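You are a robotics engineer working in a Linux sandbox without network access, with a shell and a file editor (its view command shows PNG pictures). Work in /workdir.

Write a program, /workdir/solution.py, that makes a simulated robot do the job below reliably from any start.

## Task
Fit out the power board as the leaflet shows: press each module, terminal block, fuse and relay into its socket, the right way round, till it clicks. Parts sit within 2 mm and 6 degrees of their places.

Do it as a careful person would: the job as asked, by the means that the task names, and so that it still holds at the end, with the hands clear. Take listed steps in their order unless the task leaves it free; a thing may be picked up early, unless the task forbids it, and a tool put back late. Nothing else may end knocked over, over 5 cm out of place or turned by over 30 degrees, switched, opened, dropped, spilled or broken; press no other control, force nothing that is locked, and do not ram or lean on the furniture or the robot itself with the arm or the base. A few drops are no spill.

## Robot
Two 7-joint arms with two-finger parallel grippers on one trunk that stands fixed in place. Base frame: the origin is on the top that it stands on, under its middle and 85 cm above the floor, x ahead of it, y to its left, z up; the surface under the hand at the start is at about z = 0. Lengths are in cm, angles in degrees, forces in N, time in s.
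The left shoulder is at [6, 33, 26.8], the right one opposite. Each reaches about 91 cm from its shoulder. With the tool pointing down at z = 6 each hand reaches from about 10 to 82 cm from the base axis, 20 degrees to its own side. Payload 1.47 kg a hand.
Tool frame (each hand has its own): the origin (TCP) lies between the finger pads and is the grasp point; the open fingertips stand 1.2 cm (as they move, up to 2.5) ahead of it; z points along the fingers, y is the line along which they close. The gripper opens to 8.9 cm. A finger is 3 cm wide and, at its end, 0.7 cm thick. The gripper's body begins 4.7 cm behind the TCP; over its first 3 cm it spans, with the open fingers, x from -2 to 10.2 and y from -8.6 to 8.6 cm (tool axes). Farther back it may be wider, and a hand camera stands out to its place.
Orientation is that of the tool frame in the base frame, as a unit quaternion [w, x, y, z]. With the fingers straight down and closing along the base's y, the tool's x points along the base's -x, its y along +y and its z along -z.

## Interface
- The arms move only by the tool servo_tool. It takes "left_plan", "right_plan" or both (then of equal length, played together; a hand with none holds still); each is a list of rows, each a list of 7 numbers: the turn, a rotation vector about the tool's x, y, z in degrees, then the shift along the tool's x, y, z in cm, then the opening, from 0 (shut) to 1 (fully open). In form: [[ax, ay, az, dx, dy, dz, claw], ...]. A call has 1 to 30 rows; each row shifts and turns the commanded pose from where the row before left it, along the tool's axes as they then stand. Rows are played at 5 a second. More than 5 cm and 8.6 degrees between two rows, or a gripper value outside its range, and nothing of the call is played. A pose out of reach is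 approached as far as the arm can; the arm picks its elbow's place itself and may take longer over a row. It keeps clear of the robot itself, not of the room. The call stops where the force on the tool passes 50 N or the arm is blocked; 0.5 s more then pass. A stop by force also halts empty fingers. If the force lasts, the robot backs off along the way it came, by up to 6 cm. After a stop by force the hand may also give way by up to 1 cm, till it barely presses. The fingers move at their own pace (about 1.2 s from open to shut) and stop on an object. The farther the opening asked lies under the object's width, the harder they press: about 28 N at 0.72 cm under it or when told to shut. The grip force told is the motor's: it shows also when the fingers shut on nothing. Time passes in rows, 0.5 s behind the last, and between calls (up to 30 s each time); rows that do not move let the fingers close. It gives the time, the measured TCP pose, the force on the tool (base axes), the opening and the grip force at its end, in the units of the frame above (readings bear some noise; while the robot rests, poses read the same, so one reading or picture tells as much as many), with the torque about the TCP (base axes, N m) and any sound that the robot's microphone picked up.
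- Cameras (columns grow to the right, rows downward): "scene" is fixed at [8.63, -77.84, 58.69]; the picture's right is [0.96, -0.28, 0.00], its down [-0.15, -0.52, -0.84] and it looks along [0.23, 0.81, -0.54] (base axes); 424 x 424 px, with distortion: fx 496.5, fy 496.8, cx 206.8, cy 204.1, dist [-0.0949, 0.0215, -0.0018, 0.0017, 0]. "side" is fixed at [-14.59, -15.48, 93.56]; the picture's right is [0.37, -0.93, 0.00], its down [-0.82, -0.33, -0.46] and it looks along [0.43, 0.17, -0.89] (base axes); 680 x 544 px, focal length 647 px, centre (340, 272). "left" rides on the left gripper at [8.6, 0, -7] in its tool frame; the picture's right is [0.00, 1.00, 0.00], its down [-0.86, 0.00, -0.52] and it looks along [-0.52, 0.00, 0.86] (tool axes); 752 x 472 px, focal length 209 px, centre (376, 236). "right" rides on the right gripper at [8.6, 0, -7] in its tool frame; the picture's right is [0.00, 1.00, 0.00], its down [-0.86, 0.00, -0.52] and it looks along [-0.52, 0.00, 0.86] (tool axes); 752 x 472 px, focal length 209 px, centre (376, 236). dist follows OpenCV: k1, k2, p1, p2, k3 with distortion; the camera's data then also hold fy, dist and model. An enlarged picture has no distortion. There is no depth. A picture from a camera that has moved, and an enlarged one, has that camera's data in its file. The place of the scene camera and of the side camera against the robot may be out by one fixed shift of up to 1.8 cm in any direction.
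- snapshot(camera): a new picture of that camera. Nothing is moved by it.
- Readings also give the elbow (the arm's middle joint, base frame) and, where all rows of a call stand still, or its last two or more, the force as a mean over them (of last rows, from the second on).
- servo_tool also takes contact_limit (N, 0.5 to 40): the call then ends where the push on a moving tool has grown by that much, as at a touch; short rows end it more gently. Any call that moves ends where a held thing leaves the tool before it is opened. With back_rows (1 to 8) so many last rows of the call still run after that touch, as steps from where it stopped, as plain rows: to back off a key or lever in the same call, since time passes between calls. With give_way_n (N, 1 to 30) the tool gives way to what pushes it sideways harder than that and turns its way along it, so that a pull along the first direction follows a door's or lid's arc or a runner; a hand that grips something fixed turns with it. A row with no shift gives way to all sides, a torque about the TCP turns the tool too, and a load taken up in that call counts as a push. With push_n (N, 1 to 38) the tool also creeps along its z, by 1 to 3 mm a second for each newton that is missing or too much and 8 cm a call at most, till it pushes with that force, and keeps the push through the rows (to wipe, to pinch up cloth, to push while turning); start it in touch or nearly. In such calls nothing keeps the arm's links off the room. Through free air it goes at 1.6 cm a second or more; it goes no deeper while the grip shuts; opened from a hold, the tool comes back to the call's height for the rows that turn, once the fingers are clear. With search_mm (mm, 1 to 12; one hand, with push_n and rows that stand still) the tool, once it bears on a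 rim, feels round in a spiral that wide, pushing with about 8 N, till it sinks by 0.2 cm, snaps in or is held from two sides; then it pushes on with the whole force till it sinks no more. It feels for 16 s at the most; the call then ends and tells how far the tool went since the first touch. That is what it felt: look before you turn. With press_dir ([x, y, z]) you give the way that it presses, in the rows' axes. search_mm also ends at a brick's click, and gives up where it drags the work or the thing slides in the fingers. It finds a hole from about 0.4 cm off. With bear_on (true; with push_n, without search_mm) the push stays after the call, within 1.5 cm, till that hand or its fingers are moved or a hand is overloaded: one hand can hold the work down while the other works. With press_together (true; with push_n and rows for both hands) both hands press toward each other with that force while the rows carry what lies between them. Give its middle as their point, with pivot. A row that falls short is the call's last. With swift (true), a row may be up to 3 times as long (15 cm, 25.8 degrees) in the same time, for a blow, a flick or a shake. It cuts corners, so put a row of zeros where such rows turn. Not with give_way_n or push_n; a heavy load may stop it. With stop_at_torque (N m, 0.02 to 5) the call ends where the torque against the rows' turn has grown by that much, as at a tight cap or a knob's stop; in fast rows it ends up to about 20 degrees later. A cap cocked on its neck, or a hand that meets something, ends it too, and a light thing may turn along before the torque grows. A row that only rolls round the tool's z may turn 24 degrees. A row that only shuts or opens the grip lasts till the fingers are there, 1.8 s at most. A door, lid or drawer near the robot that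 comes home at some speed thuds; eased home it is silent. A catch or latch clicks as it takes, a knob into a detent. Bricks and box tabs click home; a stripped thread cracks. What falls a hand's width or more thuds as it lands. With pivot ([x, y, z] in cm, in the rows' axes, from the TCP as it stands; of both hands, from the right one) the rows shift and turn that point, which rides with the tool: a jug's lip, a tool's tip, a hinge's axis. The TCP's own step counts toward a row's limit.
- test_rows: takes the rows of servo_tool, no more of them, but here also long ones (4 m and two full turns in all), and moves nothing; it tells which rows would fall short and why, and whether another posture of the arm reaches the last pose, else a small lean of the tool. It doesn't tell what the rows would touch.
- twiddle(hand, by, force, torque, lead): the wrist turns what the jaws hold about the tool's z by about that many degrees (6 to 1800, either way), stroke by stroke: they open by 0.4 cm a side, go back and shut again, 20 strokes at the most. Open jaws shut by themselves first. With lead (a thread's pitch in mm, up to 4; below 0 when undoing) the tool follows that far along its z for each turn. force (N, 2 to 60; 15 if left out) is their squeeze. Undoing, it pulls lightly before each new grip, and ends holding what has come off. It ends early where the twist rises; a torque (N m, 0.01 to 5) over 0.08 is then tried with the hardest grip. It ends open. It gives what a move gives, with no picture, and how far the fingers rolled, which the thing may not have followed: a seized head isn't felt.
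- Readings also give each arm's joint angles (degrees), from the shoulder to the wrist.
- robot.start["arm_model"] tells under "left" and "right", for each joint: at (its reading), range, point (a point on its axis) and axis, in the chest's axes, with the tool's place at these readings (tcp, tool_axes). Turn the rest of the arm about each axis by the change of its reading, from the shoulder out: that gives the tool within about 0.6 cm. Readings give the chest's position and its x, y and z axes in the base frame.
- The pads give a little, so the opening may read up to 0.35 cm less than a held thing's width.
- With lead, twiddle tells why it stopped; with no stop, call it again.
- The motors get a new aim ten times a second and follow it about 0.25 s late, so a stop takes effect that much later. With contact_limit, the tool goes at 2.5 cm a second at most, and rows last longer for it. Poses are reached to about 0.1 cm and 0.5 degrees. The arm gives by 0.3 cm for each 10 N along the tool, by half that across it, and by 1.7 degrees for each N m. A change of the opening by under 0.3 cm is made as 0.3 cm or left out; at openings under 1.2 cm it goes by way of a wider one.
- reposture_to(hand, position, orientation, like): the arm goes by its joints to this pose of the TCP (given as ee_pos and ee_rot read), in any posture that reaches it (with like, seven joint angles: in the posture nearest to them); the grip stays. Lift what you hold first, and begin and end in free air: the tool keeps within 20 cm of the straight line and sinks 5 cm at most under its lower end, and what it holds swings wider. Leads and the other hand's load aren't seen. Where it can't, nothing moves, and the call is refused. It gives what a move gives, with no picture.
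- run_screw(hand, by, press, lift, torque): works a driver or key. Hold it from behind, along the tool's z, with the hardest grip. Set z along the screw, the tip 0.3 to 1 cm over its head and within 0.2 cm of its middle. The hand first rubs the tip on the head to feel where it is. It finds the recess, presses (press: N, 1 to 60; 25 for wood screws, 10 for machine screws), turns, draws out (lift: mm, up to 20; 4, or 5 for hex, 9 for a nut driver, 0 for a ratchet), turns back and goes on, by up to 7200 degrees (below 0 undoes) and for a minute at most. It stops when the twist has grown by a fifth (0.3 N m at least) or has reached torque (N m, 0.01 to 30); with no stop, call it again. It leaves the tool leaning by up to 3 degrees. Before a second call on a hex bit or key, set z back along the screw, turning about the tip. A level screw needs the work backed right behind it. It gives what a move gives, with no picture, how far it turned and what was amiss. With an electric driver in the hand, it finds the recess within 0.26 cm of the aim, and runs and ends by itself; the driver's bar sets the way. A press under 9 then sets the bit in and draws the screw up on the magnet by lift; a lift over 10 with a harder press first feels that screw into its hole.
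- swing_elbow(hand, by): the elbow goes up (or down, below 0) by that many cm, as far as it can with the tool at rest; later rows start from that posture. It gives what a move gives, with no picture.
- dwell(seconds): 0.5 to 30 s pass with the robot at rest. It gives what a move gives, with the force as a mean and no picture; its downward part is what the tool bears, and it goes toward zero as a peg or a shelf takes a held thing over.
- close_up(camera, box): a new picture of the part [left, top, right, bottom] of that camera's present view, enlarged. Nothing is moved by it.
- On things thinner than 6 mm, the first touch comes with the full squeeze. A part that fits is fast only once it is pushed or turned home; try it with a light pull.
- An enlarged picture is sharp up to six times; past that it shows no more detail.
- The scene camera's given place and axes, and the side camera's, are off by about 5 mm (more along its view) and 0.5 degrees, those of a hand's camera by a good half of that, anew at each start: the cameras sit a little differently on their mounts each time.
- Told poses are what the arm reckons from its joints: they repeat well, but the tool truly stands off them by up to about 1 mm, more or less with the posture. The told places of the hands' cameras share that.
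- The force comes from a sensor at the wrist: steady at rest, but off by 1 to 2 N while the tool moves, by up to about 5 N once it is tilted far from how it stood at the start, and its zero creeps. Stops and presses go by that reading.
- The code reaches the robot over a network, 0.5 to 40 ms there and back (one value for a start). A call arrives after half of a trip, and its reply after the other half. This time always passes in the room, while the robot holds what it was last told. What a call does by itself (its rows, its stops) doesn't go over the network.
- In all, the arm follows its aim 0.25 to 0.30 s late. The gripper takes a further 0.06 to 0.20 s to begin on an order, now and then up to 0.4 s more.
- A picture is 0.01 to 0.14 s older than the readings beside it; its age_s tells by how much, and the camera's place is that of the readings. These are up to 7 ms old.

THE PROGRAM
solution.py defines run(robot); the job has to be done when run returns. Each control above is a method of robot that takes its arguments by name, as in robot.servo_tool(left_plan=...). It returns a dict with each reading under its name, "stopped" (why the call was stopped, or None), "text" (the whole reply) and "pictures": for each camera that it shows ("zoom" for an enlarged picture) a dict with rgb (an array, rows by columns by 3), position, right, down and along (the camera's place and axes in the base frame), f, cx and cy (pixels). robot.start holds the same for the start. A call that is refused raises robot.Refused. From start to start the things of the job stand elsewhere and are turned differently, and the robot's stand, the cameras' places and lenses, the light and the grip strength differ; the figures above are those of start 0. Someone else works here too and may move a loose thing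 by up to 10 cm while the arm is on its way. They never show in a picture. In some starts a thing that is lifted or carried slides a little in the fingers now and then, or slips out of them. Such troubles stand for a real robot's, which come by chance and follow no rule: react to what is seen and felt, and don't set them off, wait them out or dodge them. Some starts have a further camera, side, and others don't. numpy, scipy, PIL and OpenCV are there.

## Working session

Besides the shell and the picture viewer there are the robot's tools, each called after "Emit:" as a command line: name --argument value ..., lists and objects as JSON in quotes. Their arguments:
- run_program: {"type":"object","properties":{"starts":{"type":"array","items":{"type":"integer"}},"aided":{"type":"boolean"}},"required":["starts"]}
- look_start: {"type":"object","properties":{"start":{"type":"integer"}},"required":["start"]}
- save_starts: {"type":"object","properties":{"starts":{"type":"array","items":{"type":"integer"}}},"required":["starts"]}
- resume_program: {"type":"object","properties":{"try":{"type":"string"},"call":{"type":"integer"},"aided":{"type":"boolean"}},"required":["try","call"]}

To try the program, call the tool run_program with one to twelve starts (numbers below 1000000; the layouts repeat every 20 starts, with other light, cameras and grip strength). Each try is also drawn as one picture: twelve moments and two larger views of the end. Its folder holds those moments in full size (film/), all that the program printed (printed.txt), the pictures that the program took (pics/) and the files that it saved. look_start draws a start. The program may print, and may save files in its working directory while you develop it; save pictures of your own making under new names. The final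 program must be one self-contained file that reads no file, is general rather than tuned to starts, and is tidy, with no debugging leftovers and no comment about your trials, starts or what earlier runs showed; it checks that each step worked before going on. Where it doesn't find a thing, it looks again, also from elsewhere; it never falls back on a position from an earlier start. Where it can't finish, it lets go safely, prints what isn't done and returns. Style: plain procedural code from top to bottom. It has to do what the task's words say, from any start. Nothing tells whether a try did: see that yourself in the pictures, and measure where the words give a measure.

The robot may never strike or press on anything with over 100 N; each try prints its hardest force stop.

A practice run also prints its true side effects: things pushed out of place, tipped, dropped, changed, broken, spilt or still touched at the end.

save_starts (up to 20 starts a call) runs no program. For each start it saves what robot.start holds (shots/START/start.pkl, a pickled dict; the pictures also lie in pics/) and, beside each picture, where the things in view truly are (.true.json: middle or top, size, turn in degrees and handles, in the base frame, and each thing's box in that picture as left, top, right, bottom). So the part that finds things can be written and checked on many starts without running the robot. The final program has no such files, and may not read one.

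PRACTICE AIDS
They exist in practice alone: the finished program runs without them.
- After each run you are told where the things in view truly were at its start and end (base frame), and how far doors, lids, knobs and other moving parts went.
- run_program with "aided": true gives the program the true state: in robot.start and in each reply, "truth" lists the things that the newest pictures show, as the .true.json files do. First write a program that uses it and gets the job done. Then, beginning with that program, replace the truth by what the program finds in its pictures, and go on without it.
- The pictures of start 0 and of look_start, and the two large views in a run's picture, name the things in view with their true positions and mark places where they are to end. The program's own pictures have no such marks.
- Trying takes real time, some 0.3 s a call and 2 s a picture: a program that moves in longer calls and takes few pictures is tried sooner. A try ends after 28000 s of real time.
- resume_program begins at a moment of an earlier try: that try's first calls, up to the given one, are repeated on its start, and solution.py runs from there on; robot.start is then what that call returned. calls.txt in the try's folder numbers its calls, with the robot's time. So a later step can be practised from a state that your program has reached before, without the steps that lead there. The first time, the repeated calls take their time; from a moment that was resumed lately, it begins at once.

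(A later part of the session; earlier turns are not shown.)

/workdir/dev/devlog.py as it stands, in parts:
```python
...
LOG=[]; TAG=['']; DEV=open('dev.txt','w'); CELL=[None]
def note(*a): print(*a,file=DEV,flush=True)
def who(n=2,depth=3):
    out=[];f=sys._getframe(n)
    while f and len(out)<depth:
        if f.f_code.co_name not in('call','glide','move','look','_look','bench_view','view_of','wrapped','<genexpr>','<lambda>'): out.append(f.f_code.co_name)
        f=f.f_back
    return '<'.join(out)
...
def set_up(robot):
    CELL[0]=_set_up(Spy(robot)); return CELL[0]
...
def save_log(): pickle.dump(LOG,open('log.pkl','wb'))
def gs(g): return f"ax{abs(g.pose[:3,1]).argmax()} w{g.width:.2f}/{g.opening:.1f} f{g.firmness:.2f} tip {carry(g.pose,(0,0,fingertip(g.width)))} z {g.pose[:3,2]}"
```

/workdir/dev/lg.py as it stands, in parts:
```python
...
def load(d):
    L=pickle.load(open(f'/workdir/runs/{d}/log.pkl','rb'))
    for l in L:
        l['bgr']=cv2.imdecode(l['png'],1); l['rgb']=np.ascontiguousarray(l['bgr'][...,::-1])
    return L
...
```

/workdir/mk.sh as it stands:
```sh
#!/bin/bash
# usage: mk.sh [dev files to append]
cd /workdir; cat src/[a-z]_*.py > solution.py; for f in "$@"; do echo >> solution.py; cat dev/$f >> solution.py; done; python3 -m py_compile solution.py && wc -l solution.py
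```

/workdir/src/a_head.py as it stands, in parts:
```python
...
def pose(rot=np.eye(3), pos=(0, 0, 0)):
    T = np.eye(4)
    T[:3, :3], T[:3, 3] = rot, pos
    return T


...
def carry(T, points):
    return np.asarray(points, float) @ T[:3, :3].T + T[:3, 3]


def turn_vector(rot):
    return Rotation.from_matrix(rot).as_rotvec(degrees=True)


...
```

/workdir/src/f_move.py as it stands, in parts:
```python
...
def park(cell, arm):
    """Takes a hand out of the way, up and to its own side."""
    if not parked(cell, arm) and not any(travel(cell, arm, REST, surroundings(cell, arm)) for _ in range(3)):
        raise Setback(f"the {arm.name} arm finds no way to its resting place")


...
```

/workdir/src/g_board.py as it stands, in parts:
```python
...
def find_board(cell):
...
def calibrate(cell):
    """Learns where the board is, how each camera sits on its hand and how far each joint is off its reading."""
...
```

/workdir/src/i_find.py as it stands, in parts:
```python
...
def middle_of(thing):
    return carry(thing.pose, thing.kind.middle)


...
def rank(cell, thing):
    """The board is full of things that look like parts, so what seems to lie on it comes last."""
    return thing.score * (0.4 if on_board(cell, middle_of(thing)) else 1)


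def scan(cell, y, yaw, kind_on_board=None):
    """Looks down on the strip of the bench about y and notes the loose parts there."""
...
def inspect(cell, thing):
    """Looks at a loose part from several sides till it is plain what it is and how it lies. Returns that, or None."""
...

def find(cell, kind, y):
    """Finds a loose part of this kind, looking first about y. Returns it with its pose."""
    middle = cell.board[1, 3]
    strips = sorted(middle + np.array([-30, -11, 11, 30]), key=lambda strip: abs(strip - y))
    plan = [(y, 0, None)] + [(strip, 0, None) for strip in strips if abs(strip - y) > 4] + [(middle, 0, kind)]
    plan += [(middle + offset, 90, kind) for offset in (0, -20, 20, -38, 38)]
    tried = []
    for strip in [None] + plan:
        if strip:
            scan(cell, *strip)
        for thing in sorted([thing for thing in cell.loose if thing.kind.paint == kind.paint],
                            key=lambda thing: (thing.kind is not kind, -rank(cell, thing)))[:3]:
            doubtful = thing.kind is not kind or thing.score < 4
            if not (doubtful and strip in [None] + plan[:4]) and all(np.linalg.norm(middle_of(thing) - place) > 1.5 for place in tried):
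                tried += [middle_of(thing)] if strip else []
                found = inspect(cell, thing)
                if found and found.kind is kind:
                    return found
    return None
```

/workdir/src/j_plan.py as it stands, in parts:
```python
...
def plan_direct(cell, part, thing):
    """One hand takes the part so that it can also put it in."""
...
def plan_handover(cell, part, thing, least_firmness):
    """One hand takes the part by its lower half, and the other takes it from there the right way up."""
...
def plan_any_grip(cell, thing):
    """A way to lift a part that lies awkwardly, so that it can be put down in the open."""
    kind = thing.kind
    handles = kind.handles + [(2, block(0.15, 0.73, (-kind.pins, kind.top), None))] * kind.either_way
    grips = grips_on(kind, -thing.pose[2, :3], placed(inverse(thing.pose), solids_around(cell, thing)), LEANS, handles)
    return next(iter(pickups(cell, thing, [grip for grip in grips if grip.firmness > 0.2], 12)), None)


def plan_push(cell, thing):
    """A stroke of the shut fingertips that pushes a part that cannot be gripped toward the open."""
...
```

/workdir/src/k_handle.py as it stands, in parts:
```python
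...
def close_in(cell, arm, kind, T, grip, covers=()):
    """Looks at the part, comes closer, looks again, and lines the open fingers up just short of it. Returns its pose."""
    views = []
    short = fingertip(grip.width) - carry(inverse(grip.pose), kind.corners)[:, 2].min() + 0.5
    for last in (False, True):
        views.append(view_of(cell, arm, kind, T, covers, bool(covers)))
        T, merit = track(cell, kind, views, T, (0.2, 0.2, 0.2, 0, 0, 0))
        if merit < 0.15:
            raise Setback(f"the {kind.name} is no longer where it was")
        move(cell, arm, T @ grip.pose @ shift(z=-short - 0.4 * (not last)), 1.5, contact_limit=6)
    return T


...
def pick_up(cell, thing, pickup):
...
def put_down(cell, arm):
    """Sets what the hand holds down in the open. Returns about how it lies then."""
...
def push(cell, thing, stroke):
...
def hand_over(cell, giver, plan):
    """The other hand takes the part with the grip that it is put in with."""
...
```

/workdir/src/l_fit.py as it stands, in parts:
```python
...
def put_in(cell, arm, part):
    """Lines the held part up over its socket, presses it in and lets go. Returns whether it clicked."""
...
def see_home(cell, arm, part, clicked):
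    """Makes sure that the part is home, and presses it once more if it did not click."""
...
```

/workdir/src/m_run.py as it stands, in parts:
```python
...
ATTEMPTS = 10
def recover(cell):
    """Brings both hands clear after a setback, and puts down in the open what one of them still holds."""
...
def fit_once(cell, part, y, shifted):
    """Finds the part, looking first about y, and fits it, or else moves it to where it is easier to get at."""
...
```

```bash
cd /workdir && cat src/l_fit.py src/m_run.py dev/devlog.py dev/lib.py dev/boards.py dev/mont.py tr.py
```

```text
# ---------------------------------------------------------------- putting a part in

HARDEST_PRESS = 32
CLICKS = ("snap", "click")


def fitted_covers(cell, board):
    return [(part.kind.model, board @ part.seat) for part in cell.parts if part.fitted]


def board_nearby(cell, arm, part):
    """The board's pose as this arm has it in its present posture; the board has a little play in its brackets."""
    view = look(cell, arm, carry(cell.board, part.seat[:3, 3]), 6.5)
    view.blockers += fitted_covers(cell, cell.board) + [(part.kind.model, held(cell, arm) if arm.load else cell.board @ part.seat)]
    board, support = fit_pose(BOARD, cell.board, [view], (0.1, 0.1, 0.05, 0.05, 0.05, 0.3), (0.25, 0.15, 0.1, 0.06, 0.03), cell.board @ part.seat)
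    return board if support > 0.25 else cell.board


def check_way_round(cell, arm, view):
    """A last look at which way round the part is, now that its top shows from close by."""
    kind, T = arm.load.kind, view.tool @ arm.load.in_hand
    lens = evidence_about(view, carry(T, kind.middle))
    if not kind.either_way and exact_score(kind, lens, T @ turn(z=180))[0] > exact_score(kind, lens, T)[0] + 0.4:
        arm.load.in_hand = arm.load.in_hand @ turn(z=180)


def press(cell, arm, force, unloaded, lowest):
    """Pushes down step by step up to a force, giving way to the sides, till it clicks or the tool is at the height lowest."""
    for _ in range(20):
        felt = reading(cell, arm, "wrist_force") - unloaded
        if felt[2] > force or tool(cell, arm)[2, 3] < lowest:
            return False
        move(cell, arm, shift(*np.clip(0.02 * felt[:2], -0.12, 0.12), -np.clip(0.035 * (force - felt[2]), 0.06, 0.15)) @ aim(cell, arm))
        if any(sound in cell.now["text"].partition("heard:")[2] for sound in CLICKS):
            return True
    return False


def ease_off(cell, arm):
    glide(cell, arm, tool(cell, arm))


def put_in(cell, arm, part):
    """Lines the held part up over its socket, presses it in and lets go. Returns whether it clicked."""
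    kind, load = part.kind, arm.load
    check_way_round(cell, arm, check_hold(cell, arm))
    seats = seats_of(cell, part)
    if not visit(cell, arm, [shift(z=6.5) @ seat @ inverse(load.in_hand) for seat in seats]):
        cell.failed += [(arm, seat @ inverse(load.in_hand)) for seat in seats]
        raise Setback(f"the {arm.name} arm finds no way to the {kind.name}'s socket")
    on_board_as = inverse(cell.board) @ min(seats, key=lambda seat: apart(seat, held(cell, arm))[1])
    check_hold(cell, arm)
    for aside, trial_force in ((0, 14), (0, 14), (0.13, 14), (-0.13, 14), (0, HARDEST_PRESS)):
        move(cell, arm, shift(z=kind.pins + 1.2) @ cell.board @ on_board_as @ inverse(load.in_hand), 1.5, contact_limit=8)
        check_hold(cell, arm)
        seat = board_nearby(cell, arm, part) @ on_board_as
        home = seat @ inverse(load.in_hand) @ shift(x=aside)
        move(cell, arm, shift(z=kind.pins + 0.3) @ home, 0.5, contact_limit=4)
        unloaded = reading(cell, arm, "wrist_force")
        glide(cell, arm, shift(z=0.2) @ home, 0.1, contact_limit=3)
        clicked = press(cell, arm, trial_force, unloaded, home[2, 3] - 0.3)
        if clicked or tool(cell, arm)[2, 3] - home[2, 3] < kind.pins - 0.1 or trial_force == HARDEST_PRESS:
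            break
        ease_off(cell, arm)
    clicked = clicked or press(cell, arm, HARDEST_PRESS, unloaded, home[2, 3] - 0.3)
    ease_off(cell, arm)
    open_and_leave(cell, arm, load.grip.opening, 3)
    return clicked


def standing_in_socket(cell, arm, part):
    """Looks at the socket. Returns the part's pose there against its seat, or None if it is not seen to stand in it."""
    settle(cell)
    board, kind = board_nearby(cell, arm, part), part.kind
    view = view_of(cell, arm, kind, board @ part.seat, [(BOARD, board)] + fitted_covers(cell, board))
    fits = [track(cell, kind, [view], board @ part.seat @ shift(z=height), (0.02, 0.02, 0.15, 2, 2, 1), board[:3, :3])
            for height in (0, 0.7 * kind.pins)]
    lens = evidence_about(view, carry(board @ part.seat, kind.middle))
    T, merit = max(fits, key=lambda fit: exact_score(kind, lens, fit[0])[0])
    return inverse(board @ part.seat) @ T if merit > 0.15 else None


def press_from_above(cell, arm, part):
    """Presses a part that stands in its socket home with the shut fingertips. Returns whether it clicked."""
    kind, seat = part.kind, cell.board @ part.seat
    move(cell, arm, shift(z=4) @ aim(cell, arm))
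    set_fingers(cell, arm, 0)
    solids = np.concatenate([fixed_solids(cell), placed(seat, kind.solids)])
    homes = [seat @ shift(z=kind.top + fingertip(0)) @ turn(z=yaw) @ DOWN for yaw in range(0, 360, 90)]
    homes = [T for T in homes if gaps(moved(T, hand_shape(0.0).tips), solids).min() > -0.05 and cost_at(cell, arm, T, 0, solids)[0] < np.inf]
    if not visit(cell, arm, [shift(z=6.5) @ T for T in homes]):
        raise Setback(f"the {arm.name} hand finds no way to press on the {kind.name}")
    settle(cell)
    home = board_nearby(cell, arm, part) @ inverse(cell.board) @ min(homes, key=lambda T: apart(T, tool(cell, arm))[1])
    move(cell, arm, shift(z=kind.pins + 0.5) @ home, 1.0, contact_limit=4)
    unloaded = reading(cell, arm, "wrist_force")
    glide(cell, arm, home, 0.1, contact_limit=3)
    clicked = press(cell, arm, HARDEST_PRESS, unloaded, home[2, 3] - 0.3)
    move(cell, arm, shift(z=3) @ tool(cell, arm), 1.0)
    set_fingers(cell, arm, 3.5)
    return clicked


def see_home(cell, arm, part, clicked):
    """Makes sure that the part is home, and presses it once more if it did not click."""
    standing = standing_in_socket(cell, arm, part)
    if standing is not None and not clicked:
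        clicked = press_from_above(cell, arm, part)
        standing = standing_in_socket(cell, arm, part)
    part.fitted = clicked or (standing is not None and standing[2, 3] < 0.12)
    move(cell, arm, shift(z=4.5) @ aim(cell, arm))
    if not part.fitted:
        raise Setback(f"the {part.kind.name} did not go home")


# ---------------------------------------------------------------- the job

ATTEMPTS = 10


def recover(cell):
    """Brings both hands clear after a setback, and puts down in the open what one of them still holds."""
    for arm in cell.arms:
        if arm.load and reading(cell, arm, "opening") < max(arm.asked, 0) + 0.12:
            arm.load = None
    for arm in sorted(cell.arms, key=lambda arm: arm.load is not None):
        if arm.load and arm.other.load:
            set_fingers(cell, arm, arm.load.grip.opening)
            arm.load = None
        if not arm.load and arm.opening < 1.3:
            set_fingers(cell, arm, 1.3)
        T = tool(cell, arm)
        if apart(T, tool(cell, arm.other))[0] < 10 and not arm.load:
            glide(cell, arm, T @ shift(z=-7), 1.5, contact_limit=12)
        elif T[2, 3] < 11.5:
            glide(cell, arm, shift(z=12 - T[2, 3]) @ T, 1.5, contact_limit=12)
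    for arm in cell.arms:
        if arm.load:
            put_down(cell, arm)


def fit_once(cell, part, y, shifted):
    """Finds the part, looking first about y, and fits it, or else moves it to where it is easier to get at."""
    thing = find(cell, part.kind, y)
    if thing is None:
        return False
    part.last_seen = middle_of(thing)[1]
    plan = plan_direct(cell, part, thing) or plan_handover(cell, part, thing, 0.1 if shifted else 0.2)
    if plan is None:
        part.shifted = True
        lift = plan_any_grip(cell, thing)
        stroke = None if lift else plan_push(cell, thing)
        if lift:
            pick_up(cell, thing, lift)
            put_down(cell, lift.arm)
        elif stroke:
            push(cell, thing, stroke)
        return bool(lift or stroke)
    arm = plan.arm
    pick_up(cell, thing, plan)
    if plan.taking:
        hand_over(cell, arm, plan)
        arm = arm.other
    see_home(cell, arm, part, put_in(cell, arm, part))
    return True


def fit(cell, part):
    """Fits one part, starting afresh after each setback. Returns what last went wrong."""
    trouble = "it was not found, or could not be got at"
    part.shifted, part.last_seen = False, cell.board[1, 3] + (20 if part.kind.paint in ("black", *FUSES) and part.kind is not CONTROLLER else -20)
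    for _ in range(ATTEMPTS):
        try:
            if not fit_once(cell, part, part.last_seen, part.shifted) or part.fitted:
                break
        except (Setback, cell.robot.Refused) as setback:
            trouble = setback
            print(f"{part.kind.name}: {setback}")
            if part.fitted:
                break
            recover(cell)
    return trouble


def run(robot):
    cell = set_up(robot)
    find_board(cell)
    calibrate(cell)
    for part in cell.parts:
        trouble = fit(cell, part)
        if not part.fitted:
            print(f"Not done: the {part.kind.name}: {trouble}")
    for arm in cell.arms:
        park(cell, arm)
import pickle,time,sys
np.set_printoptions(precision=2,suppress=True,linewidth=200)
LOG=[]; TAG=['']; DEV=open('dev.txt','w'); CELL=[None]
def note(*a): print(*a,file=DEV,flush=True)
def who(n=2,depth=3):
    out=[];f=sys._getframe(n)
    while f and len(out)<depth:
        if f.f_code.co_name not in('call','glide','move','look','_look','bench_view','view_of','wrapped','<genexpr>','<lambda>'): out.append(f.f_code.co_name)
        f=f.f_back
    return '<'.join(out)
class Spy:
    def __init__(s,real): s.real=real; s.start=real.start; s.Refused=real.Refused; s.n=0; s.last=None
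    def __getattr__(s,name):
        def call(**k):
            s.n+=1
            try: r=getattr(s.real,name)(**k)
            except s.real.Refused as e: note('#',s.n,who(),name,'REFUSED',str(e)[:200],k.get('like')); raise
            s.last=r
            if name in('servo_tool','reposture_to'):
                h=k.get('hand') or ('left' if 'left_plan' in k else 'right'); opts={a:b for a,b in k.items() if 'plan' not in a and a not in('hand','position','orientation','like')}
                extra=' | '.join(l for l in r['text'].split('\n') if not l.startswith(('t:','left_','right_','chest')) and l.strip() and 'joints allow' not in l)
                note(f"#{s.n} t{r['t']:.1f} {who()} {h[0]}",opts or '',np.array(r[h+'_ee_pos']),*(('q',np.round(r[h+'_joint angles']).astype(int)) if name[0]=='r' else ('F',np.array(r[h+'_wrist_force']),'w',r[h+'_opening'],'g',r[h+'_gripper_force'])),extra[:400],'STOP '+r['stopped'] if r['stopped'] and r['stopped'] not in extra else '')
            return r
        return call
_set_up=set_up
def set_up(robot):
    CELL[0]=_set_up(Spy(robot)); return CELL[0]
_look=look
def look(cell,arm,target,half):
    v=_look(cell,arm,target,half); r=cell.robot.last; p=r['pictures']['zoom']
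    v.number=len(LOG)
    LOG.append(dict(tag=TAG[0],caller=who(1),call=cell.robot.n,hand=arm.name,t=cell.now['t'],png=cv2.imencode('.png',p['rgb'][...,::-1])[1],tool=v.tool,eye=v.eye,f=v.f,centre=v.centre,white=arm.white.copy(),opening=arm.opening,target=np.array(target),
        truth=r.get('truth'),mount=arm.mount.copy(),zero=arm.zero.copy(),board=cell.board,other=(tool(cell,arm.other),arm.other.opening,reading(cell,arm.other,'joint angles')),joints=reading(cell,arm,'joint angles'),fits=[],load=arm.load and (arm.load.kind.name,arm.load.in_hand.copy())))
    return v
_track=track
def track(cell,kind,views,T,spread,axes=np.eye(3)):
    R,s=_track(cell,kind,views,T,spread,axes); A=views[-1].tool[:3,:3]
    note('   track',who(1,2),'v',[v.number for v in views],'sup %.2f'%s,'d(tool)',(carry(R,kind.middle)-carry(T,kind.middle))@A,turn_vector(R[:3,:3]@T[:3,:3].T)@A)
    for v in views: LOG[v.number]['fits'].append((kind.name,R,T))
    return R,s
_pose_in=pose_in
def pose_in(cell,kind,views,target,radius):
    r=_pose_in(cell,kind,views,target,radius)
    if len(views)>1 or r.score>3: note('   pose_in',kind.name,[v.number for v in views],middle_of(r),'tilt %.0f score %.1f merit %.2f lead %.1f'%(np.degrees(np.arccos(r.pose[2,2])),r.score,r.merit,r.lead))
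    for v in views: LOG[v.number]['fits'].append((kind.name,r.pose,None))
    return r
def save_log(): pickle.dump(LOG,open('log.pkl','wb'))
def gs(g): return f"ax{abs(g.pose[:3,1]).argmax()} w{g.width:.2f}/{g.opening:.1f} f{g.firmness:.2f} tip {carry(g.pose,(0,0,fingertip(g.width)))} z {g.pose[:3,2]}"
import sys,glob
for _f in sorted(glob.glob('/workdir/src/[a-y]_*.py')): exec(compile(open(_f).read(),_f,'exec'))
np.set_printoptions(precision=3,suppress=True,linewidth=200)
def mkview(l,C=None,M=None):
    if C is None: C,M=l['position'],np.array([l['right'],l['down'],l['along']])
    M=Rotation.from_matrix(M).as_matrix()
    return Record(image=cv2.GaussianBlur(l['rgb'].astype(np.float32),(0,0),0.8),eye=pose(M.T,C),f=l['f'],centre=np.array([l['cx'],l['cy']])-0.5,blockers=[])
def draw(view,items,gamma=0.7,r=1,up=1):
    im=np.ascontiguousarray((255*(np.clip(view.image,0,255)/255)**gamma).astype(np.uint8)[...,::-1])
    if up!=1: im=cv2.resize(im,None,fx=up,fy=up,interpolation=cv2.INTER_CUBIC)
    for model,T in items:
        for p in outline(model,T,view).pixel: cv2.circle(im,tuple((((p+.5)*up-.5)*16).round().astype(int)),16*r,(255,0,255) ,-1,cv2.LINE_AA,4)
    return im
def crop(im,view,X,r,size=None,up=1):
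    p,d=project(view,np.array([X],float));r=int(r*view.f/d[0]*up)
    M=np.float32([[1,0,r-p[0,0]*up],[0,1,r-p[0,1]*up]]);o=cv2.warpAffine(im,M,(2*r,2*r))
    return cv2.resize(o,(size,size),interpolation=cv2.INTER_AREA) if size else o
def load2(run):
    import pickle
    L=pickle.load(open(f'/workdir/runs/{run}/log.pkl','rb')); V=[]
    for k,l in enumerate(L):
        bgr=cv2.imdecode(l['png'],1)
        V.append(Record(**{**l,'bgr':bgr,'number':k},image=cv2.GaussianBlur(bgr[...,::-1].astype(np.float32),(0,0),0.8)/l['white'].astype(np.float32),blockers=[(hand_shape(round(l['opening'],1)).model,l['tool'])],shadowless=False))
    return V
def show(v,g=.65): return np.ascontiguousarray((255*(v.bgr/255.)**g).astype(np.uint8))
def wires(im,v,solids,col=(0,255,0)):
    for r in solids:
        T=pose(r[:9].reshape(3,3),r[9:12]); h=r[12:15]+r[15]
        c=np.array(list(itertools.product(*zip(-h,h))),float)
        for i in range(8):
            for j in (1,2,4):
                if not i&j:
                    p,d=project(v,carry(T,np.linspace(c[i],c[i|j],30)))
                    for k in range(29):
                        if min(d[k],d[k+1])>2 and abs(p[k:k+2]).max()<5000: cv2.line(im,tuple(p[k].round().astype(int)),tuple(p[k+1].round().astype(int)),col,1,cv2.LINE_AA)
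def load3(run):
    """old logs, recalibrated with the joint-zero model"""
    import pickle,os
    V=load2(run)
    if not hasattr(V[0],'bias'): return V
    cell=set_up(Record(start=pickle.load(open('/workdir/shots/0/start.pkl','rb')))); cell.board=V[-1].board
    for v in V: v.tool=shift(*v.bias)@v.tool
    f=f'/tmp/cal_{run}.pkl'
    if not os.path.exists(f):
        g=globals(); keep=g['board_sightings']
        g['board_sightings']=lambda cell,arm:[(v,fit_pose(BOARD,cell.board,[v],(1,1,1,2,2,2),(.8,.6,.5,.4,.3,.2,.12,.06,.03))[0]) for v in [v for v in V if v.tag=='calib' and v.hand==arm.name][1:]]
        calibrate(cell); g['board_sightings']=keep
        pickle.dump((cell.board,{a.name:(a.mount,a.zero) for a in cell.arms}),open(f,'wb'))
    B,S=pickle.load(open(f,'rb'))
    for v in V:
        arm=cell.arms[v.hand=='left']; v.tool=true_tool(arm,v.tool,v.joints,S[v.hand][1]); v.eye=v.tool@S[v.hand][0]; v.board=B; v.blockers=[(v.blockers[0][0],v.tool)]
    return V
BX={0: (27.8, -3), 1: (27.8, -3), 2: (27.8, -13), 3: (22.8, -3), 4: (22.8, -3), 5: (27.8, 2), 6: (27.8, -3), 7: (27.8, -3), 8: (27.8, -3), 9: (27.8, -3), 10: (27.8, -3), 11: (22.8, 2), 12: (27.8, 2), 13: (27.8, -13), 14: (27.8, -3), 15: (27.8, -3), 16: (27.8, -3), 17: (27.8, -13), 18: (22.8, -8), 19: (22.8, -8)}
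import sys,cv2,numpy as np
def mont(files,cols,out='/tmp/m.png',scale=1.0,rot=False,gamma=1.0):
    ims=[cv2.imread(f) if isinstance(f,str) else f for f in files]
    ims=[cv2.resize(i,None,fx=scale,fy=scale,interpolation=cv2.INTER_AREA) for i in ims]
    if rot: ims=[i[::-1,::-1] for i in ims]
    H=max(i.shape[0] for i in ims);W=max(i.shape[1] for i in ims)
    rows=(len(ims)+cols-1)//cols
    M=np.zeros((rows*H,cols*W,3),np.uint8)
    for k,i in enumerate(ims): M[k//cols*H:k//cols*H+i.shape[0],k%cols*W:k%cols*W+i.shape[1]]=i
    if gamma!=1: M=(255*(M/255.)**gamma).astype(np.uint8)
    cv2.imwrite(out,M)
if __name__=='__main__':
    import argparse
    a=argparse.ArgumentParser();a.add_argument('f',nargs='+');a.add_argument('-c',type=int,default=2);a.add_argument('-s',type=float,default=1);a.add_argument('-r',action='store_true');a.add_argument('-g',type=float,default=1);a.add_argument('-o',default='/tmp/m.png')
    a=a.parse_args(); mont(a.f,a.c,a.o,a.s,a.r,a.g)
import json,glob,pickle,sys
PARTS=['plug-in relay','red blade fuse','blue blade fuse','yellow blade fuse','small terminal block','large terminal block','driver module','controller module']
def truth(i):
    out={}
    for f in glob.glob(f'shots/{i}/pics/*.true.json'):
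        for t in json.load(open(f))['things']:
            out[(t['name'],tuple(t['centre']))]=t
    return list(out.values())
if __name__=='__main__':
  for i in range(20):
    s=pickle.load(open(f'shots/{i}/start.pkl','rb'))
    print('---',i,s['left_ee_pos'],s['right_ee_pos'],s['chest position'],[k for k in s if isinstance(s[k],dict)])
    for t in sorted(truth(i),key=lambda t:t['name']):
        if 'drawer' in t['name']: continue
        print('  ',t['name'],t['centre'],t.get('size'),t.get('yaw'),t.get('tilt'),t.get('foot_top_z'))
```

```bash
cd /workdir && python3 - <<'E'
import re
p='src/k_handle.py'; s=open(p).read()
s=s.replace("""    if merit < 0.15:
        raise Setback(f"the {load.kind.name} has shifted in the fingers")""","""    if merit < 0.07:
        raise Setback(f"the {load.kind.name} has shifted in the fingers")""")
open(p,'w').write(s)
p='src/i_find.py'; s=open(p).read()
s=s[:s.index('def find(cell, kind, y):')]+'''def find(cell, part):
    """Finds a loose part of the right kind, looking first where it was last seen. Returns it with its pose, or None."""
    kind, middle = part.kind, cell.board[1, 3]
    strips = sorted(middle + np.array([-30, -11, 11, 30]), key=lambda strip: abs(strip - part.last_seen))
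    plan = [(part.last_seen, 0, kind if abs(part.last_seen - middle) < 10 else None)]
    plan += [(strip, 0, None) for strip in strips if abs(strip - part.last_seen) > 4] + [(middle, 0, kind)]
    plan += [(middle + offset, 90, kind) for offset in (0, -20, 20, -38, 38)]
    tried = []
    for strip in [None] + plan:
        if strip:
            scan(cell, *strip)
        for thing in sorted([thing for thing in cell.loose if thing.kind.paint == kind.paint],
                            key=lambda thing: (thing.kind is not kind, -rank(cell, thing)))[:3]:
            doubtful = thing.kind is not kind or thing.score < 4
            if not (doubtful and strip in [None] + plan[:4]) and all(np.linalg.norm(middle_of(thing) - place) > 1.5 for place in tried):
                tried += [middle_of(thing)] if strip else []
                found = inspect(cell, thing)
                if found and found.kind is kind:
                    part.last_seen = middle_of(found)[1]
                    return found
    return None
'''
open(p,'w').write(s)
p='src/m_run.py'; s=open(p).read()
s=s[:s.index('def fit_once(')]+'''def fit_once(cell, part):
    """Finds the part and fits it, or else moves it to where it is easier to get at. Returns False if neither can be done."""
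    thing = find(cell, part)
    if thing is None:
        return False
    plan = plan_direct(cell, part, thing) or plan_handover(cell, part, thing, 0.1 if part.shifted else 0.2)
    if plan is None:
        part.shifted = True
        lift = plan_any_grip(cell, thing)
        stroke = None if lift else plan_push(cell, thing)
        if lift:
            pick_up(cell, thing, lift)
            put_down(cell, lift.arm)
        elif stroke:
            push(cell, thing, stroke)
        return bool(lift or stroke)
    arm = plan.arm
    pick_up(cell, thing, plan)
    if plan.taking:
        hand_over(cell, arm, plan)
        arm = arm.other
    see_home(cell, arm, part, put_in(cell, arm, part))
    return True


def fit(cell, part):
    """Fits one part, starting afresh after each setback. Returns what last went wrong."""
    trouble = "it was not found, or could not be got at"
    seen = [middle_of(thing)[1] for thing in cell.loose if thing.kind is part.kind]
    part.shifted, part.last_seen, cell.failed = False, np.mean(seen or cell.board[1, 3]), []
    for _ in range(ATTEMPTS):
        try:
            if not fit_once(cell, part) or part.fitted:
                break
        except (Setback, cell.robot.Refused) as setback:
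            trouble = setback
            print(f"{part.kind.name}: {setback}")
            if part.fitted:
                break
            recover(cell)
    return trouble


def run(robot):
    cell = set_up(robot)
    find_board(cell)
    calibrate(cell)
    for side in (1, -1):
        scan(cell, cell.board[1, 3] + 20 * side, 0)
    for part in cell.parts:
        trouble = fit(cell, part)
        if not part.fitted:
            print(f"Not done: the {part.kind.name}: {trouble}")
    for arm in cell.arms:
        park(cell, arm)
'''
open(p,'w').write(s)
E
cat > dev/devrun.py <<'E'
import traceback
def _wrap(name,after):
    f=globals()[name]
    def wrapped(*a,**k):
        t=time.process_time(); r=f(*a,**k); after(r,time.process_time()-t,*a,**k); return r
    globals()[name]=wrapped
def _plan(label):
    def after(r,dt,cell,*a):
        if r is None: note('PLAN',label,'none','%.1fs'%dt)
        elif hasattr(r,'grip'): note('PLAN',label,r.arm.name,gs(r.grip),'cost %.1f'%r.cost,'%.1fs'%dt,*(('\n     taking',gs(r.taking),'meet',r.meeting.pose[:3,3],'%.1f'%r.meeting.cost) if r.taking else ()))
        else: note('PLAN',label,r.arm.name,r.start[:3,3],r.way,'%.1fs'%dt)
    return after
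for _n in('plan_direct','plan_handover','plan_any_grip','plan_push'): _wrap(_n,_plan(_n))
_wrap('standing_in_socket',lambda r,dt,*a: note('   STANDING',None if r is None else (r[:3,3],turn_vector(r[:3,:3]))))
_wrap('board_nearby',lambda r,dt,cell,arm,part: note('   board_nearby v',len(LOG)-1,carry(r,part.seat[:3,3])-carry(cell.board,part.seat[:3,3]),turn_vector(r[:3,:3]@cell.board[:3,:3].T)))
_wrap('calibrate',lambda r,dt,cell: note('BOARD',cell.board[:3,3],turn_vector(cell.board[:3,:3])))
_wrap('find_route',lambda r,dt,cell,arm,*a: (r is None or len(r)>1 or dt>1) and note('   route',arm.name,r and len(r),'%.1fs'%dt))
_fit=fit
def fit(cell,part):
    TAG[0]=part.kind.name; note('=====',part.kind.name,'t',cell.now['t'],'call',cell.robot.n); r=_fit(cell,part); note('===== RESULT',part.kind.name,part.fitted); save_log(); return r
_Setback=Setback
class Setback(_Setback):
    def __init__(s,m): super().__init__(m); note('SETBACK',who(1),m)
_run=run
def run(robot):
    try: _run(robot)
    except Exception: note(traceback.format_exc()); print(traceback.format_exc()[-1200:])
    finally: save_log(); print('t',CELL[0].now['t'],'calls',CELL[0].robot.n)
E
sed -i "s/and 'joints allow' not in l)/and 'joints allow' not in l and 'stops so far' not in l)/" dev/devlog.py
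./mk.sh devlog.py devrun.py
```

```text
1995 solution.py
```

Emit:
run_program --starts '[8,12]' --aided true

```text
start 8: the program ran to its end; ended at 604 s after 504 calls; force stops 0; side effects: power fuse blue is still touched; picture: runs/014_start8/film.png
truly, at the start (base frame, cm): plug-in relay middle [37.3, 26.2, 1.8], turned -55.0 degrees; plug-in relay middle [34.3, 11.1, 2.7], turned -27.0 degrees; red blade fuse middle [25.2, 15.2, 1.1], turned -76.0 degrees; blue blade fuse middle [17.5, 12.1, 0.2], turned -74.0 degrees; yellow blade fuse middle [19.5, 27.5, 0.2], turned 154.0 degrees; small terminal block middle [24.0, -27.0, 1.9], turned -103.0 degrees; large terminal block middle [21.4, -20.3, 1.9], turned -72.0 degrees; driver module middle [33.8, -25.7, 1.9], turned 41.0 degrees; controller module middle [31.2, -17.8, 1.6], turned -96.0 degrees; power board leaflet middle [48.0, -1.0, 13.3], turned -90.0 degrees; fifth-lowest-row far-left drawer middle [66.9, 20.8, 26.2], slid to 0.0 (shut 0.0, open 11.8); relays drawer middle [66.9, 20.8, 30.7], slid to 0.0 (shut 0.0, open 11.8); fourth-lowest-row far-left drawer middle [66.9, 20.8, 21.7], slid to 0.0 (shut 0.0, open 11.8); battery holder middle [64.6, 19.5, 15.4], turned -88.0 degrees; boards drawer middle [66.8, 17.9, 35.0], slid to 0.0 (shut 0.0, open 11.8); battery pack middle [29.1, 36.2, 4.6], turned -90.0 degrees
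truly, at the end (base frame, cm): plug-in relay middle [37.3, 26.2, 1.8], turned -55.0 degrees; plug-in relay middle [34.3, 11.1, 2.7], turned -27.0 degrees; red blade fuse middle [27.1, 4.0, 3.3], turned -90.0 degrees; blue blade fuse middle [27.0, -5.6, 15.3], turned -133.0 degrees; yellow blade fuse middle [19.5, 27.5, 0.2], turned 154.0 degrees; small terminal block middle [23.5, 2.5, 3.2], turned -91.0 degrees; large terminal block middle [23.5, -4.3, 3.2], turned -90.0 degrees; driver module middle [31.1, -6.1, 3.3], turned -90.0 degrees; controller module middle [29.3, -10.3, 3.0], turned -90.0 degrees; power board middle [27.9, -3.1, 2.1], turned -90.0 degrees; grey project board middle [27.8, -3.0, 1.0], turned -90.0 degrees; power board leaflet middle [48.0, -1.0, 13.3], turned -90.0 degrees; fourth-lowest-row fifth-from-left drawer middle [66.9, -3.0, 21.7], slid to 0.0 (shut 0.0, open 11.8); fourth-lowest-row sixth-from-left drawer middle [66.9, -9.0, 21.7], slid to 0.0 (shut 0.0, open 11.8); fourth-lowest-row fourth-from-left drawer middle [66.9, 3.0, 21.7], slid to 0.0 (shut 0.0, open 11.8); fifth-lowest-row fifth-from-left drawer middle [66.9, -3.0, 26.2], slid to 0.0 (shut 0.0, open 11.8)
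truly, parts that move: fifth-lowest-row far-left drawer slides from 0 (shut) to 118 (open) mm: 0 at the start, 0 to 0 on the way, 0 at the end; relays drawer slides from 0 (shut) to 118 (open) mm: 0 at the start, 0 to 0 on the way, 0 at the end; fourth-lowest-row far-left drawer slides from 0 (shut) to 118 (open) mm: 0 at the start, 0 to 0 on the way, 0 at the end; boards drawer slides from 0 (shut) to 118 (open) mm: 0 at the start, 0 to 0 on the way, 0 at the end; terminals drawer slides from 0 (shut) to 118 (open) mm: 0 at the start, 0 to 0 on the way, 0 at the end; fifth-lowest-row second-from-left drawer slides from 0 (shut) to 118 (open) mm: 0 at the start, 0 to 0 on the way, 0 at the end; servo horn turns from -92 (shut) to 92 (open) degrees: -0 at the start, -0 to -0 on the way, -0 at the end; fifth-lowest-row sixth-from-left drawer slides from 0 (shut) to 118 (open) mm: 0 at the start, 0 to 0 on the way, 0 at the end
small terminal block: the small terminal block has shifted in the fingers
blue blade fuse: the left arm finds no way to the blue blade fuse's socket
~^^^^^^^^^^^^^^^^^
  File "solution.py", line 1771, in put_in
    raise Setback(f"the {arm.name} arm finds no way to the {kind.name}'s socket")
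<run_path>.Setback: the left arm finds no way to the blue blade fuse's socket

During handling of the above exception, another exception occurred:

Traceback (most recent call last):
  File "solution.py", line 1993, in run
    try: _run(robot)
         ~~~~^^^^^^^
  File "solution.py", line 1913, in run
    trouble = fit(cell, part)
  File "solution.py", line 1987, in fit
    TAG[0]=part.kind.name; note('=====',part.kind.name,'t',cell.now['t'],'call',cell.robot.n); r=_fit(cell,part); note('===== RESULT',part.kind.name,part.fitted); save_log(); return r
                                                                                                 ~~~~^^^^^^^^^^^
  File "solution.py", line 1902, in fit
    recover(cell)
    ~~~~~~~^^^^^^
  File "solution.py", line 1860, in recover
    put_down(cell, arm)
    ~~~~~~~~^^^^^^^^^^^
  File "solution.py", line 1686, in put_down
    raise Setback(f"the {arm.name} hand finds no place to put the {load.kind.name} down")
<run_path>.Setback: the left hand finds no place to put the blue blade fuse down

t 601.7 calls 504

start 12: the program ran to its end; ended at 1171 s after 881 calls; force stops 0; side effects: none; picture: runs/014_start12/film.png
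truly, at the start (base frame, cm): plug-in relay middle [34.7, 23.6, 2.7], turned 172.0 degrees; plug-in relay middle [29.6, 18.6, 2.7], turned 178.0 degrees; red blade fuse middle [18.3, 18.4, 0.8], turned -1.0 degrees; blue blade fuse middle [17.5, 14.3, 0.2], turned 116.0 degrees; yellow blade fuse middle [23.3, 31.7, 0.2], turned 105.0 degrees; small terminal block middle [23.7, -25.7, 0.8], turned 34.0 degrees; large terminal block middle [20.7, -14.8, 1.9], turned -68.0 degrees; driver module middle [34.4, -16.7, 1.9], turned -129.0 degrees; controller module middle [31.2, -12.8, 1.6], turned -96.0 degrees; micro servo middle [65.8, 25.8, 21.1], turned -98.0 degrees; fifth-lowest-row far-left drawer middle [66.9, 25.8, 26.2], slid to 0.0 (shut 0.0, open 11.8); fourth-lowest-row far-left drawer middle [66.9, 25.8, 21.7], slid to 0.0 (shut 0.0, open 11.8); relays drawer middle [66.9, 25.8, 30.7], slid to 0.0 (shut 0.0, open 11.8); battery holder middle [64.6, 24.5, 15.4], turned -88.0 degrees; boards drawer middle [66.8, 22.9, 35.0], slid to 0.0 (shut 0.0, open 11.8); fifth-lowest-row second-from-left drawer middle [66.9, 19.9, 26.2], slid to 0.0 (shut 0.0, open 11.8)
truly, at the end (base frame, cm): plug-in relay middle [31.2, 3.5, 4.1], turned -90.0 degrees; plug-in relay middle [31.2, 8.5, 4.1], turned -90.0 degrees; red blade fuse middle [27.0, 8.9, 3.3], turned -90.0 degrees; blue blade fuse middle [27.0, 5.7, 3.3], turned 90.0 degrees; yellow blade fuse middle [27.0, 2.5, 3.3], turned -90.0 degrees; small terminal block middle [23.4, 7.6, 3.2], turned -90.0 degrees; large terminal block middle [23.4, 0.8, 3.2], turned -90.0 degrees; driver module middle [31.0, -1.0, 3.3], turned -90.0 degrees; controller module middle [29.2, -5.2, 3.0], turned -90.0 degrees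; servo horn middle [29.9, 47.8, 7.1], turned to -0.0 degrees (shut -92.0, open 92.0); servo angle dial middle [24.1, 48.8, 3.9], turned to -0.0 degrees (shut -90.0, open 90.0); practice board middle [27.0, 59.0, 0.8], turned -86.0 degrees; alcohol dispenser dish middle [25.0, 80.0, 10.0], slid to -0.0 (shut 0.0, open 0.7); three-way terminal block middle [32.8, 61.5, 0.7], turned -62.0 degrees; servo tester switch middle [23.7, 44.4, 3.2], turned to -12.0 degrees (shut -12.0, open 12.0); battery pack middle [29.1, 41.2, 4.6], turned -90.0 degrees
truly, parts that move: fifth-lowest-row far-left drawer slides from 0 (shut) to 118 (open) mm: 0 at the start, 0 to 0 on the way, 0 at the end; fourth-lowest-row far-left drawer slides from 0 (shut) to 118 (open) mm: 0 at the start, 0 to 0 on the way, 0 at the end; relays drawer slides from 0 (shut) to 118 (open) mm: 0 at the start, 0 to 0 on the way, 0 at the end; boards drawer slides from 0 (shut) to 118 (open) mm: 0 at the start, 0 to 0 on the way, 0 at the end; fifth-lowest-row second-from-left drawer slides from 0 (shut) to 118 (open) mm: 0 at the start, 0 to 0 on the way, 0 at the end; terminals drawer slides from 0 (shut) to 118 (open) mm: 0 at the start, 0 to 0 on the way, 0 at the end; servo horn turns from -92 (shut) to 92 (open) degrees: -0 at the start, -0 to -0 on the way, -0 at the end; servo angle dial turns from -90 (shut) to 90 (open) degrees: -0 at the start, -0 to -0 on the way, -0 at the end
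controller module: the controller module is no longer where it was
large terminal block: the large terminal block has shifted in the fingers
large terminal block: the large terminal block has shifted in the fingers
t 1171.2 calls 881
```

```bash
cd /workdir && grep -E "=====|SETBACK|PLAN|taking|STANDING|REFUSED|route|BOARD|heard" runs/014_start12/dev.txt | sed -E "s/(left|right) joints allow.*//" | cut -c1-200
```

```text
   route left 2 0.0s
   route right 2 0.0s
   route left 2 0.0s
BOARD [27.88  2.02  2.06] [ 0.    0.   -0.03]
===== controller module t 78.9 call 58
   route right 3 0.2s
PLAN plan_direct left ax1 w1.81/3.0 f0.82 tip [ 0.    0.   -0.08] z [ 0.  0. -1.] cost -23.8 0.9s
   route left 3 0.0s
SETBACK __init__<close_in<pick_up the controller module is no longer where it was
   route left 2 0.0s
   route right 2 0.0s
PLAN plan_direct left ax1 w1.81/3.0 f0.82 tip [ 0.    0.   -0.08] z [ 0.  0. -1.] cost -23.8 0.7s
   route right 2 0.0s
   route left 2 0.0s
#131 t194.5 press<put_in<fit_once l  [29.12 -5.21  5.35] F [ 0.7 -0.8  9.3] w 1.81 g 27.9 heard: snap 
   STANDING (array([-0.02, -0.02,  0.07]), array([-0.55, -0.22, -0.11]))
===== RESULT controller module True
===== driver module t 201.7 call 139
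   route left 2 0.0s
   route left 2 0.0s
PLAN plan_direct left ax1 w0.90/2.1 f0.84 tip [0.   0.   0.41] z [ 0.  0. -1.] cost -23.8 1.8s
   route left 2 0.0s
#205 t305.4 press<put_in<fit_once l  [30.95 -1.06  5.8 ] F [-0.3 -1.   9.4] w 0.89 g 28.4 heard: snap 
   STANDING (array([-0.03,  0.  ,  0.03]), array([-0.33,  0.22, -0.22]))
===== RESULT driver module True
===== large terminal block t 312.5 call 213
PLAN plan_direct left ax0 w1.50/2.7 f0.93 tip [ 0.    0.18 -0.42] z [ 0.    0.17 -0.98] cost -26.9 0.7s
   route left 2 0.0s
SETBACK __init__<check_hold<put_in the large terminal block has shifted in the fingers
PLAN plan_direct left ax0 w1.50/2.7 f0.93 tip [ 0.    0.18 -0.42] z [ 0.    0.17 -0.98] cost -27.1 0.9s
SETBACK __init__<check_hold<put_in the large terminal block has shifted in the fingers
PLAN plan_direct left ax0 w1.50/2.7 f0.93 tip [ 0.    0.18 -0.42] z [ 0.    0.17 -0.98] cost -26.1 0.8s
#315 t438.6 press<put_in<fit_once l  [23.31  0.55  4.98] F [-2.2  4.7 20.3] w 1.49 g 28.3 heard: snap 
   STANDING (array([-0.01, -0.02,  0.02]), array([ 0.22, -0.15, -0.61]))
===== RESULT large terminal block True
===== small terminal block t 445.9 call 323
PLAN plan_direct none 0.4s
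PLAN plan_handover left ax1 w1.14/2.3 f0.36 tip [ 0.15  0.   -1.1 ] z [-1.  0.  0.] cost -20.4 2.9s 
     taking ax1 w1.14/2.3 f0.79 tip [0.  0.  0.6] z [ 0.  0. -1.] meet [ 29.46 -21.95  11.71] 1.8
   route left 2 0.0s
   route left 2 0.0s
   route right 2 0.0s
# 369 travel<visit<put_in reposture_to REFUSED it found no way there; nothing moved [62.40224584741879, -12.607191315146935, -58.8274910952334, 146.49333005460105, 26.436111393605657, 80.0256605977372
   route right 2 0.0s
#386 t525.8 press<put_in<fit_once r  [23.37  7.55  6.04] F [ 0.1 -2.  14.6] w 1.11 g 28.3 heard: snap 
   STANDING (array([-0.02, -0.  ,  0.12]), array([-0.02, -0.7 ,  0.21]))
===== RESULT small terminal block True
===== red blade fuse t 533.1 call 394
PLAN plan_direct none 0.5s
PLAN plan_handover none 0.6s
PLAN plan_any_grip right ax2 w1.89/3.1 f0.61 tip [-0.23 -1.42  0.29] z [ 0.78 -0.62  0.  ] cost -17.8 0.6s
PLAN plan_direct none 0.6s
PLAN plan_handover right ax1 w1.86/3.1 f0.28 tip [-0.15  0.   -1.04] z [-1.    0.   -0.05] cost -12.5 2.5s 
     taking ax0 w0.50/1.7 f0.71 tip [0.   0.   0.78] z [ 0.  0. -1.] meet [ 33.05 -18.71  11.1 ] 1.8
   route right 2 0.1s
   route left 3 0.0s
#486 t658.4 press<put_in<fit_once l  [27.05  8.94  6.13] F [-0.6  0.3  8.5] w 0.51 g 26.6 heard: snap 
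   STANDING (array([-0.  ,  0.02,  0.01]), array([-0.9 ,  0.51,  0.38]))
===== RESULT red blade fuse True
===== blue blade fuse t 665.4 call 494
   route left 3 0.0s
PLAN plan_direct none 0.8s
PLAN plan_handover none 0.7s
PLAN plan_any_grip right ax1 w1.86/2.4 f0.54 tip [-0.27  0.    1.45] z [-1.    0.   -0.05] cost -15.7 0.6s
   route left 3 0.2s
   route right 2 0.0s
PLAN plan_direct none 0.8s
PLAN plan_handover none 0.8s
PLAN plan_any_grip right ax1 w1.86/3.1 f0.43 tip [-0.04  0.   -0.24] z [ 0.98  0.   -0.19] cost -9.2 0.7s
PLAN plan_direct none 0.7s
PLAN plan_handover none 0.7s
PLAN plan_any_grip right ax1 w1.86/3.1 f0.61 tip [-0.23  0.    0.61] z [-1.    0.   -0.05] cost -15.4 0.6s
PLAN plan_direct none 0.9s
PLAN plan_handover right ax1 w1.86/3.1 f0.28 tip [ 0.15  0.   -1.04] z [ 1.    0.   -0.05] cost -13.2 2.3s 
     taking ax0 w0.50/1.7 f0.71 tip [0.   0.   0.78] z [ 0.  0. -1.] meet [ 28.25 -19.76  12.32] 1.8
   route right 2 0.0s
   route left 3 0.0s
#646 t879.1 press<put_in<fit_once l  [27.    5.73  6.18] F [ 0.6 -0.4  9.9] w 0.51 g 26.4 heard: snap 
   STANDING (array([-0.01, -0.01,  0.03]), array([ 1.56,  0.2 , -0.08]))
===== RESULT blue blade fuse True
===== yellow blade fuse t 886.2 call 654
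   route left 4 0.2s
PLAN plan_direct none 1.2s
PLAN plan_handover right ax1 w1.86/3.1 f0.28 tip [-0.15  0.   -1.04] z [-1.    0.   -0.05] cost -11.7 2.2s 
     taking ax0 w0.50/1.7 f0.71 tip [0.   0.   0.78] z [ 0.  0. -1.] meet [ 30.65 -13.43  15.8 ] 2.4
   route left 4 0.4s
   route right 2 0.0s
   route right 3 0.1s
#728 t988.1 press<put_in<fit_once l  [27.02  2.45  6.27] F [ 1.5 -0.2  7. ] w 0.51 g 26.3 heard: snap 
   STANDING (array([-0.,  0.,  0.]), array([ 0.16,  0.3 , -0.54]))
===== RESULT yellow blade fuse True
===== plug-in relay t 995.4 call 736
PLAN plan_direct right ax1 w2.78/4.0 f0.98 tip [0.   0.   0.33] z [ 0.  0. -1.] cost -28.1 0.7s
   route right 2 0.0s
#785 t1052.6 press<put_in<fit_once r  [31.16  8.53  6.1 ] F [ 1.5 -0.1 16.7] w 2.81 g 28.0 heard: snap 
   STANDING (array([ 0.01, -0.01, -0.02]), array([0.43, 0.02, 0.08]))
===== RESULT plug-in relay True
===== plug-in relay t 1060.2 call 793
   route right 2 0.0s
   route left 2 0.0s
PLAN plan_direct right ax0 w2.78/4.0 f0.98 tip [0.   0.   0.33] z [ 0.  0. -1.] cost -26.9 0.9s
   route left 2 0.0s
   route right 2 0.0s
#871 t1159.1 press<put_in<fit_once r  [31.23  3.54  6.37] F [ 0.7  0.  15.8] w 2.81 g 27.3 heard: snap 
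   STANDING (array([-0.  ,  0.02, -0.04]), array([ 0.55,  0.12, -0.16]))
===== RESULT plug-in relay True
   route right 2 0.0s
```

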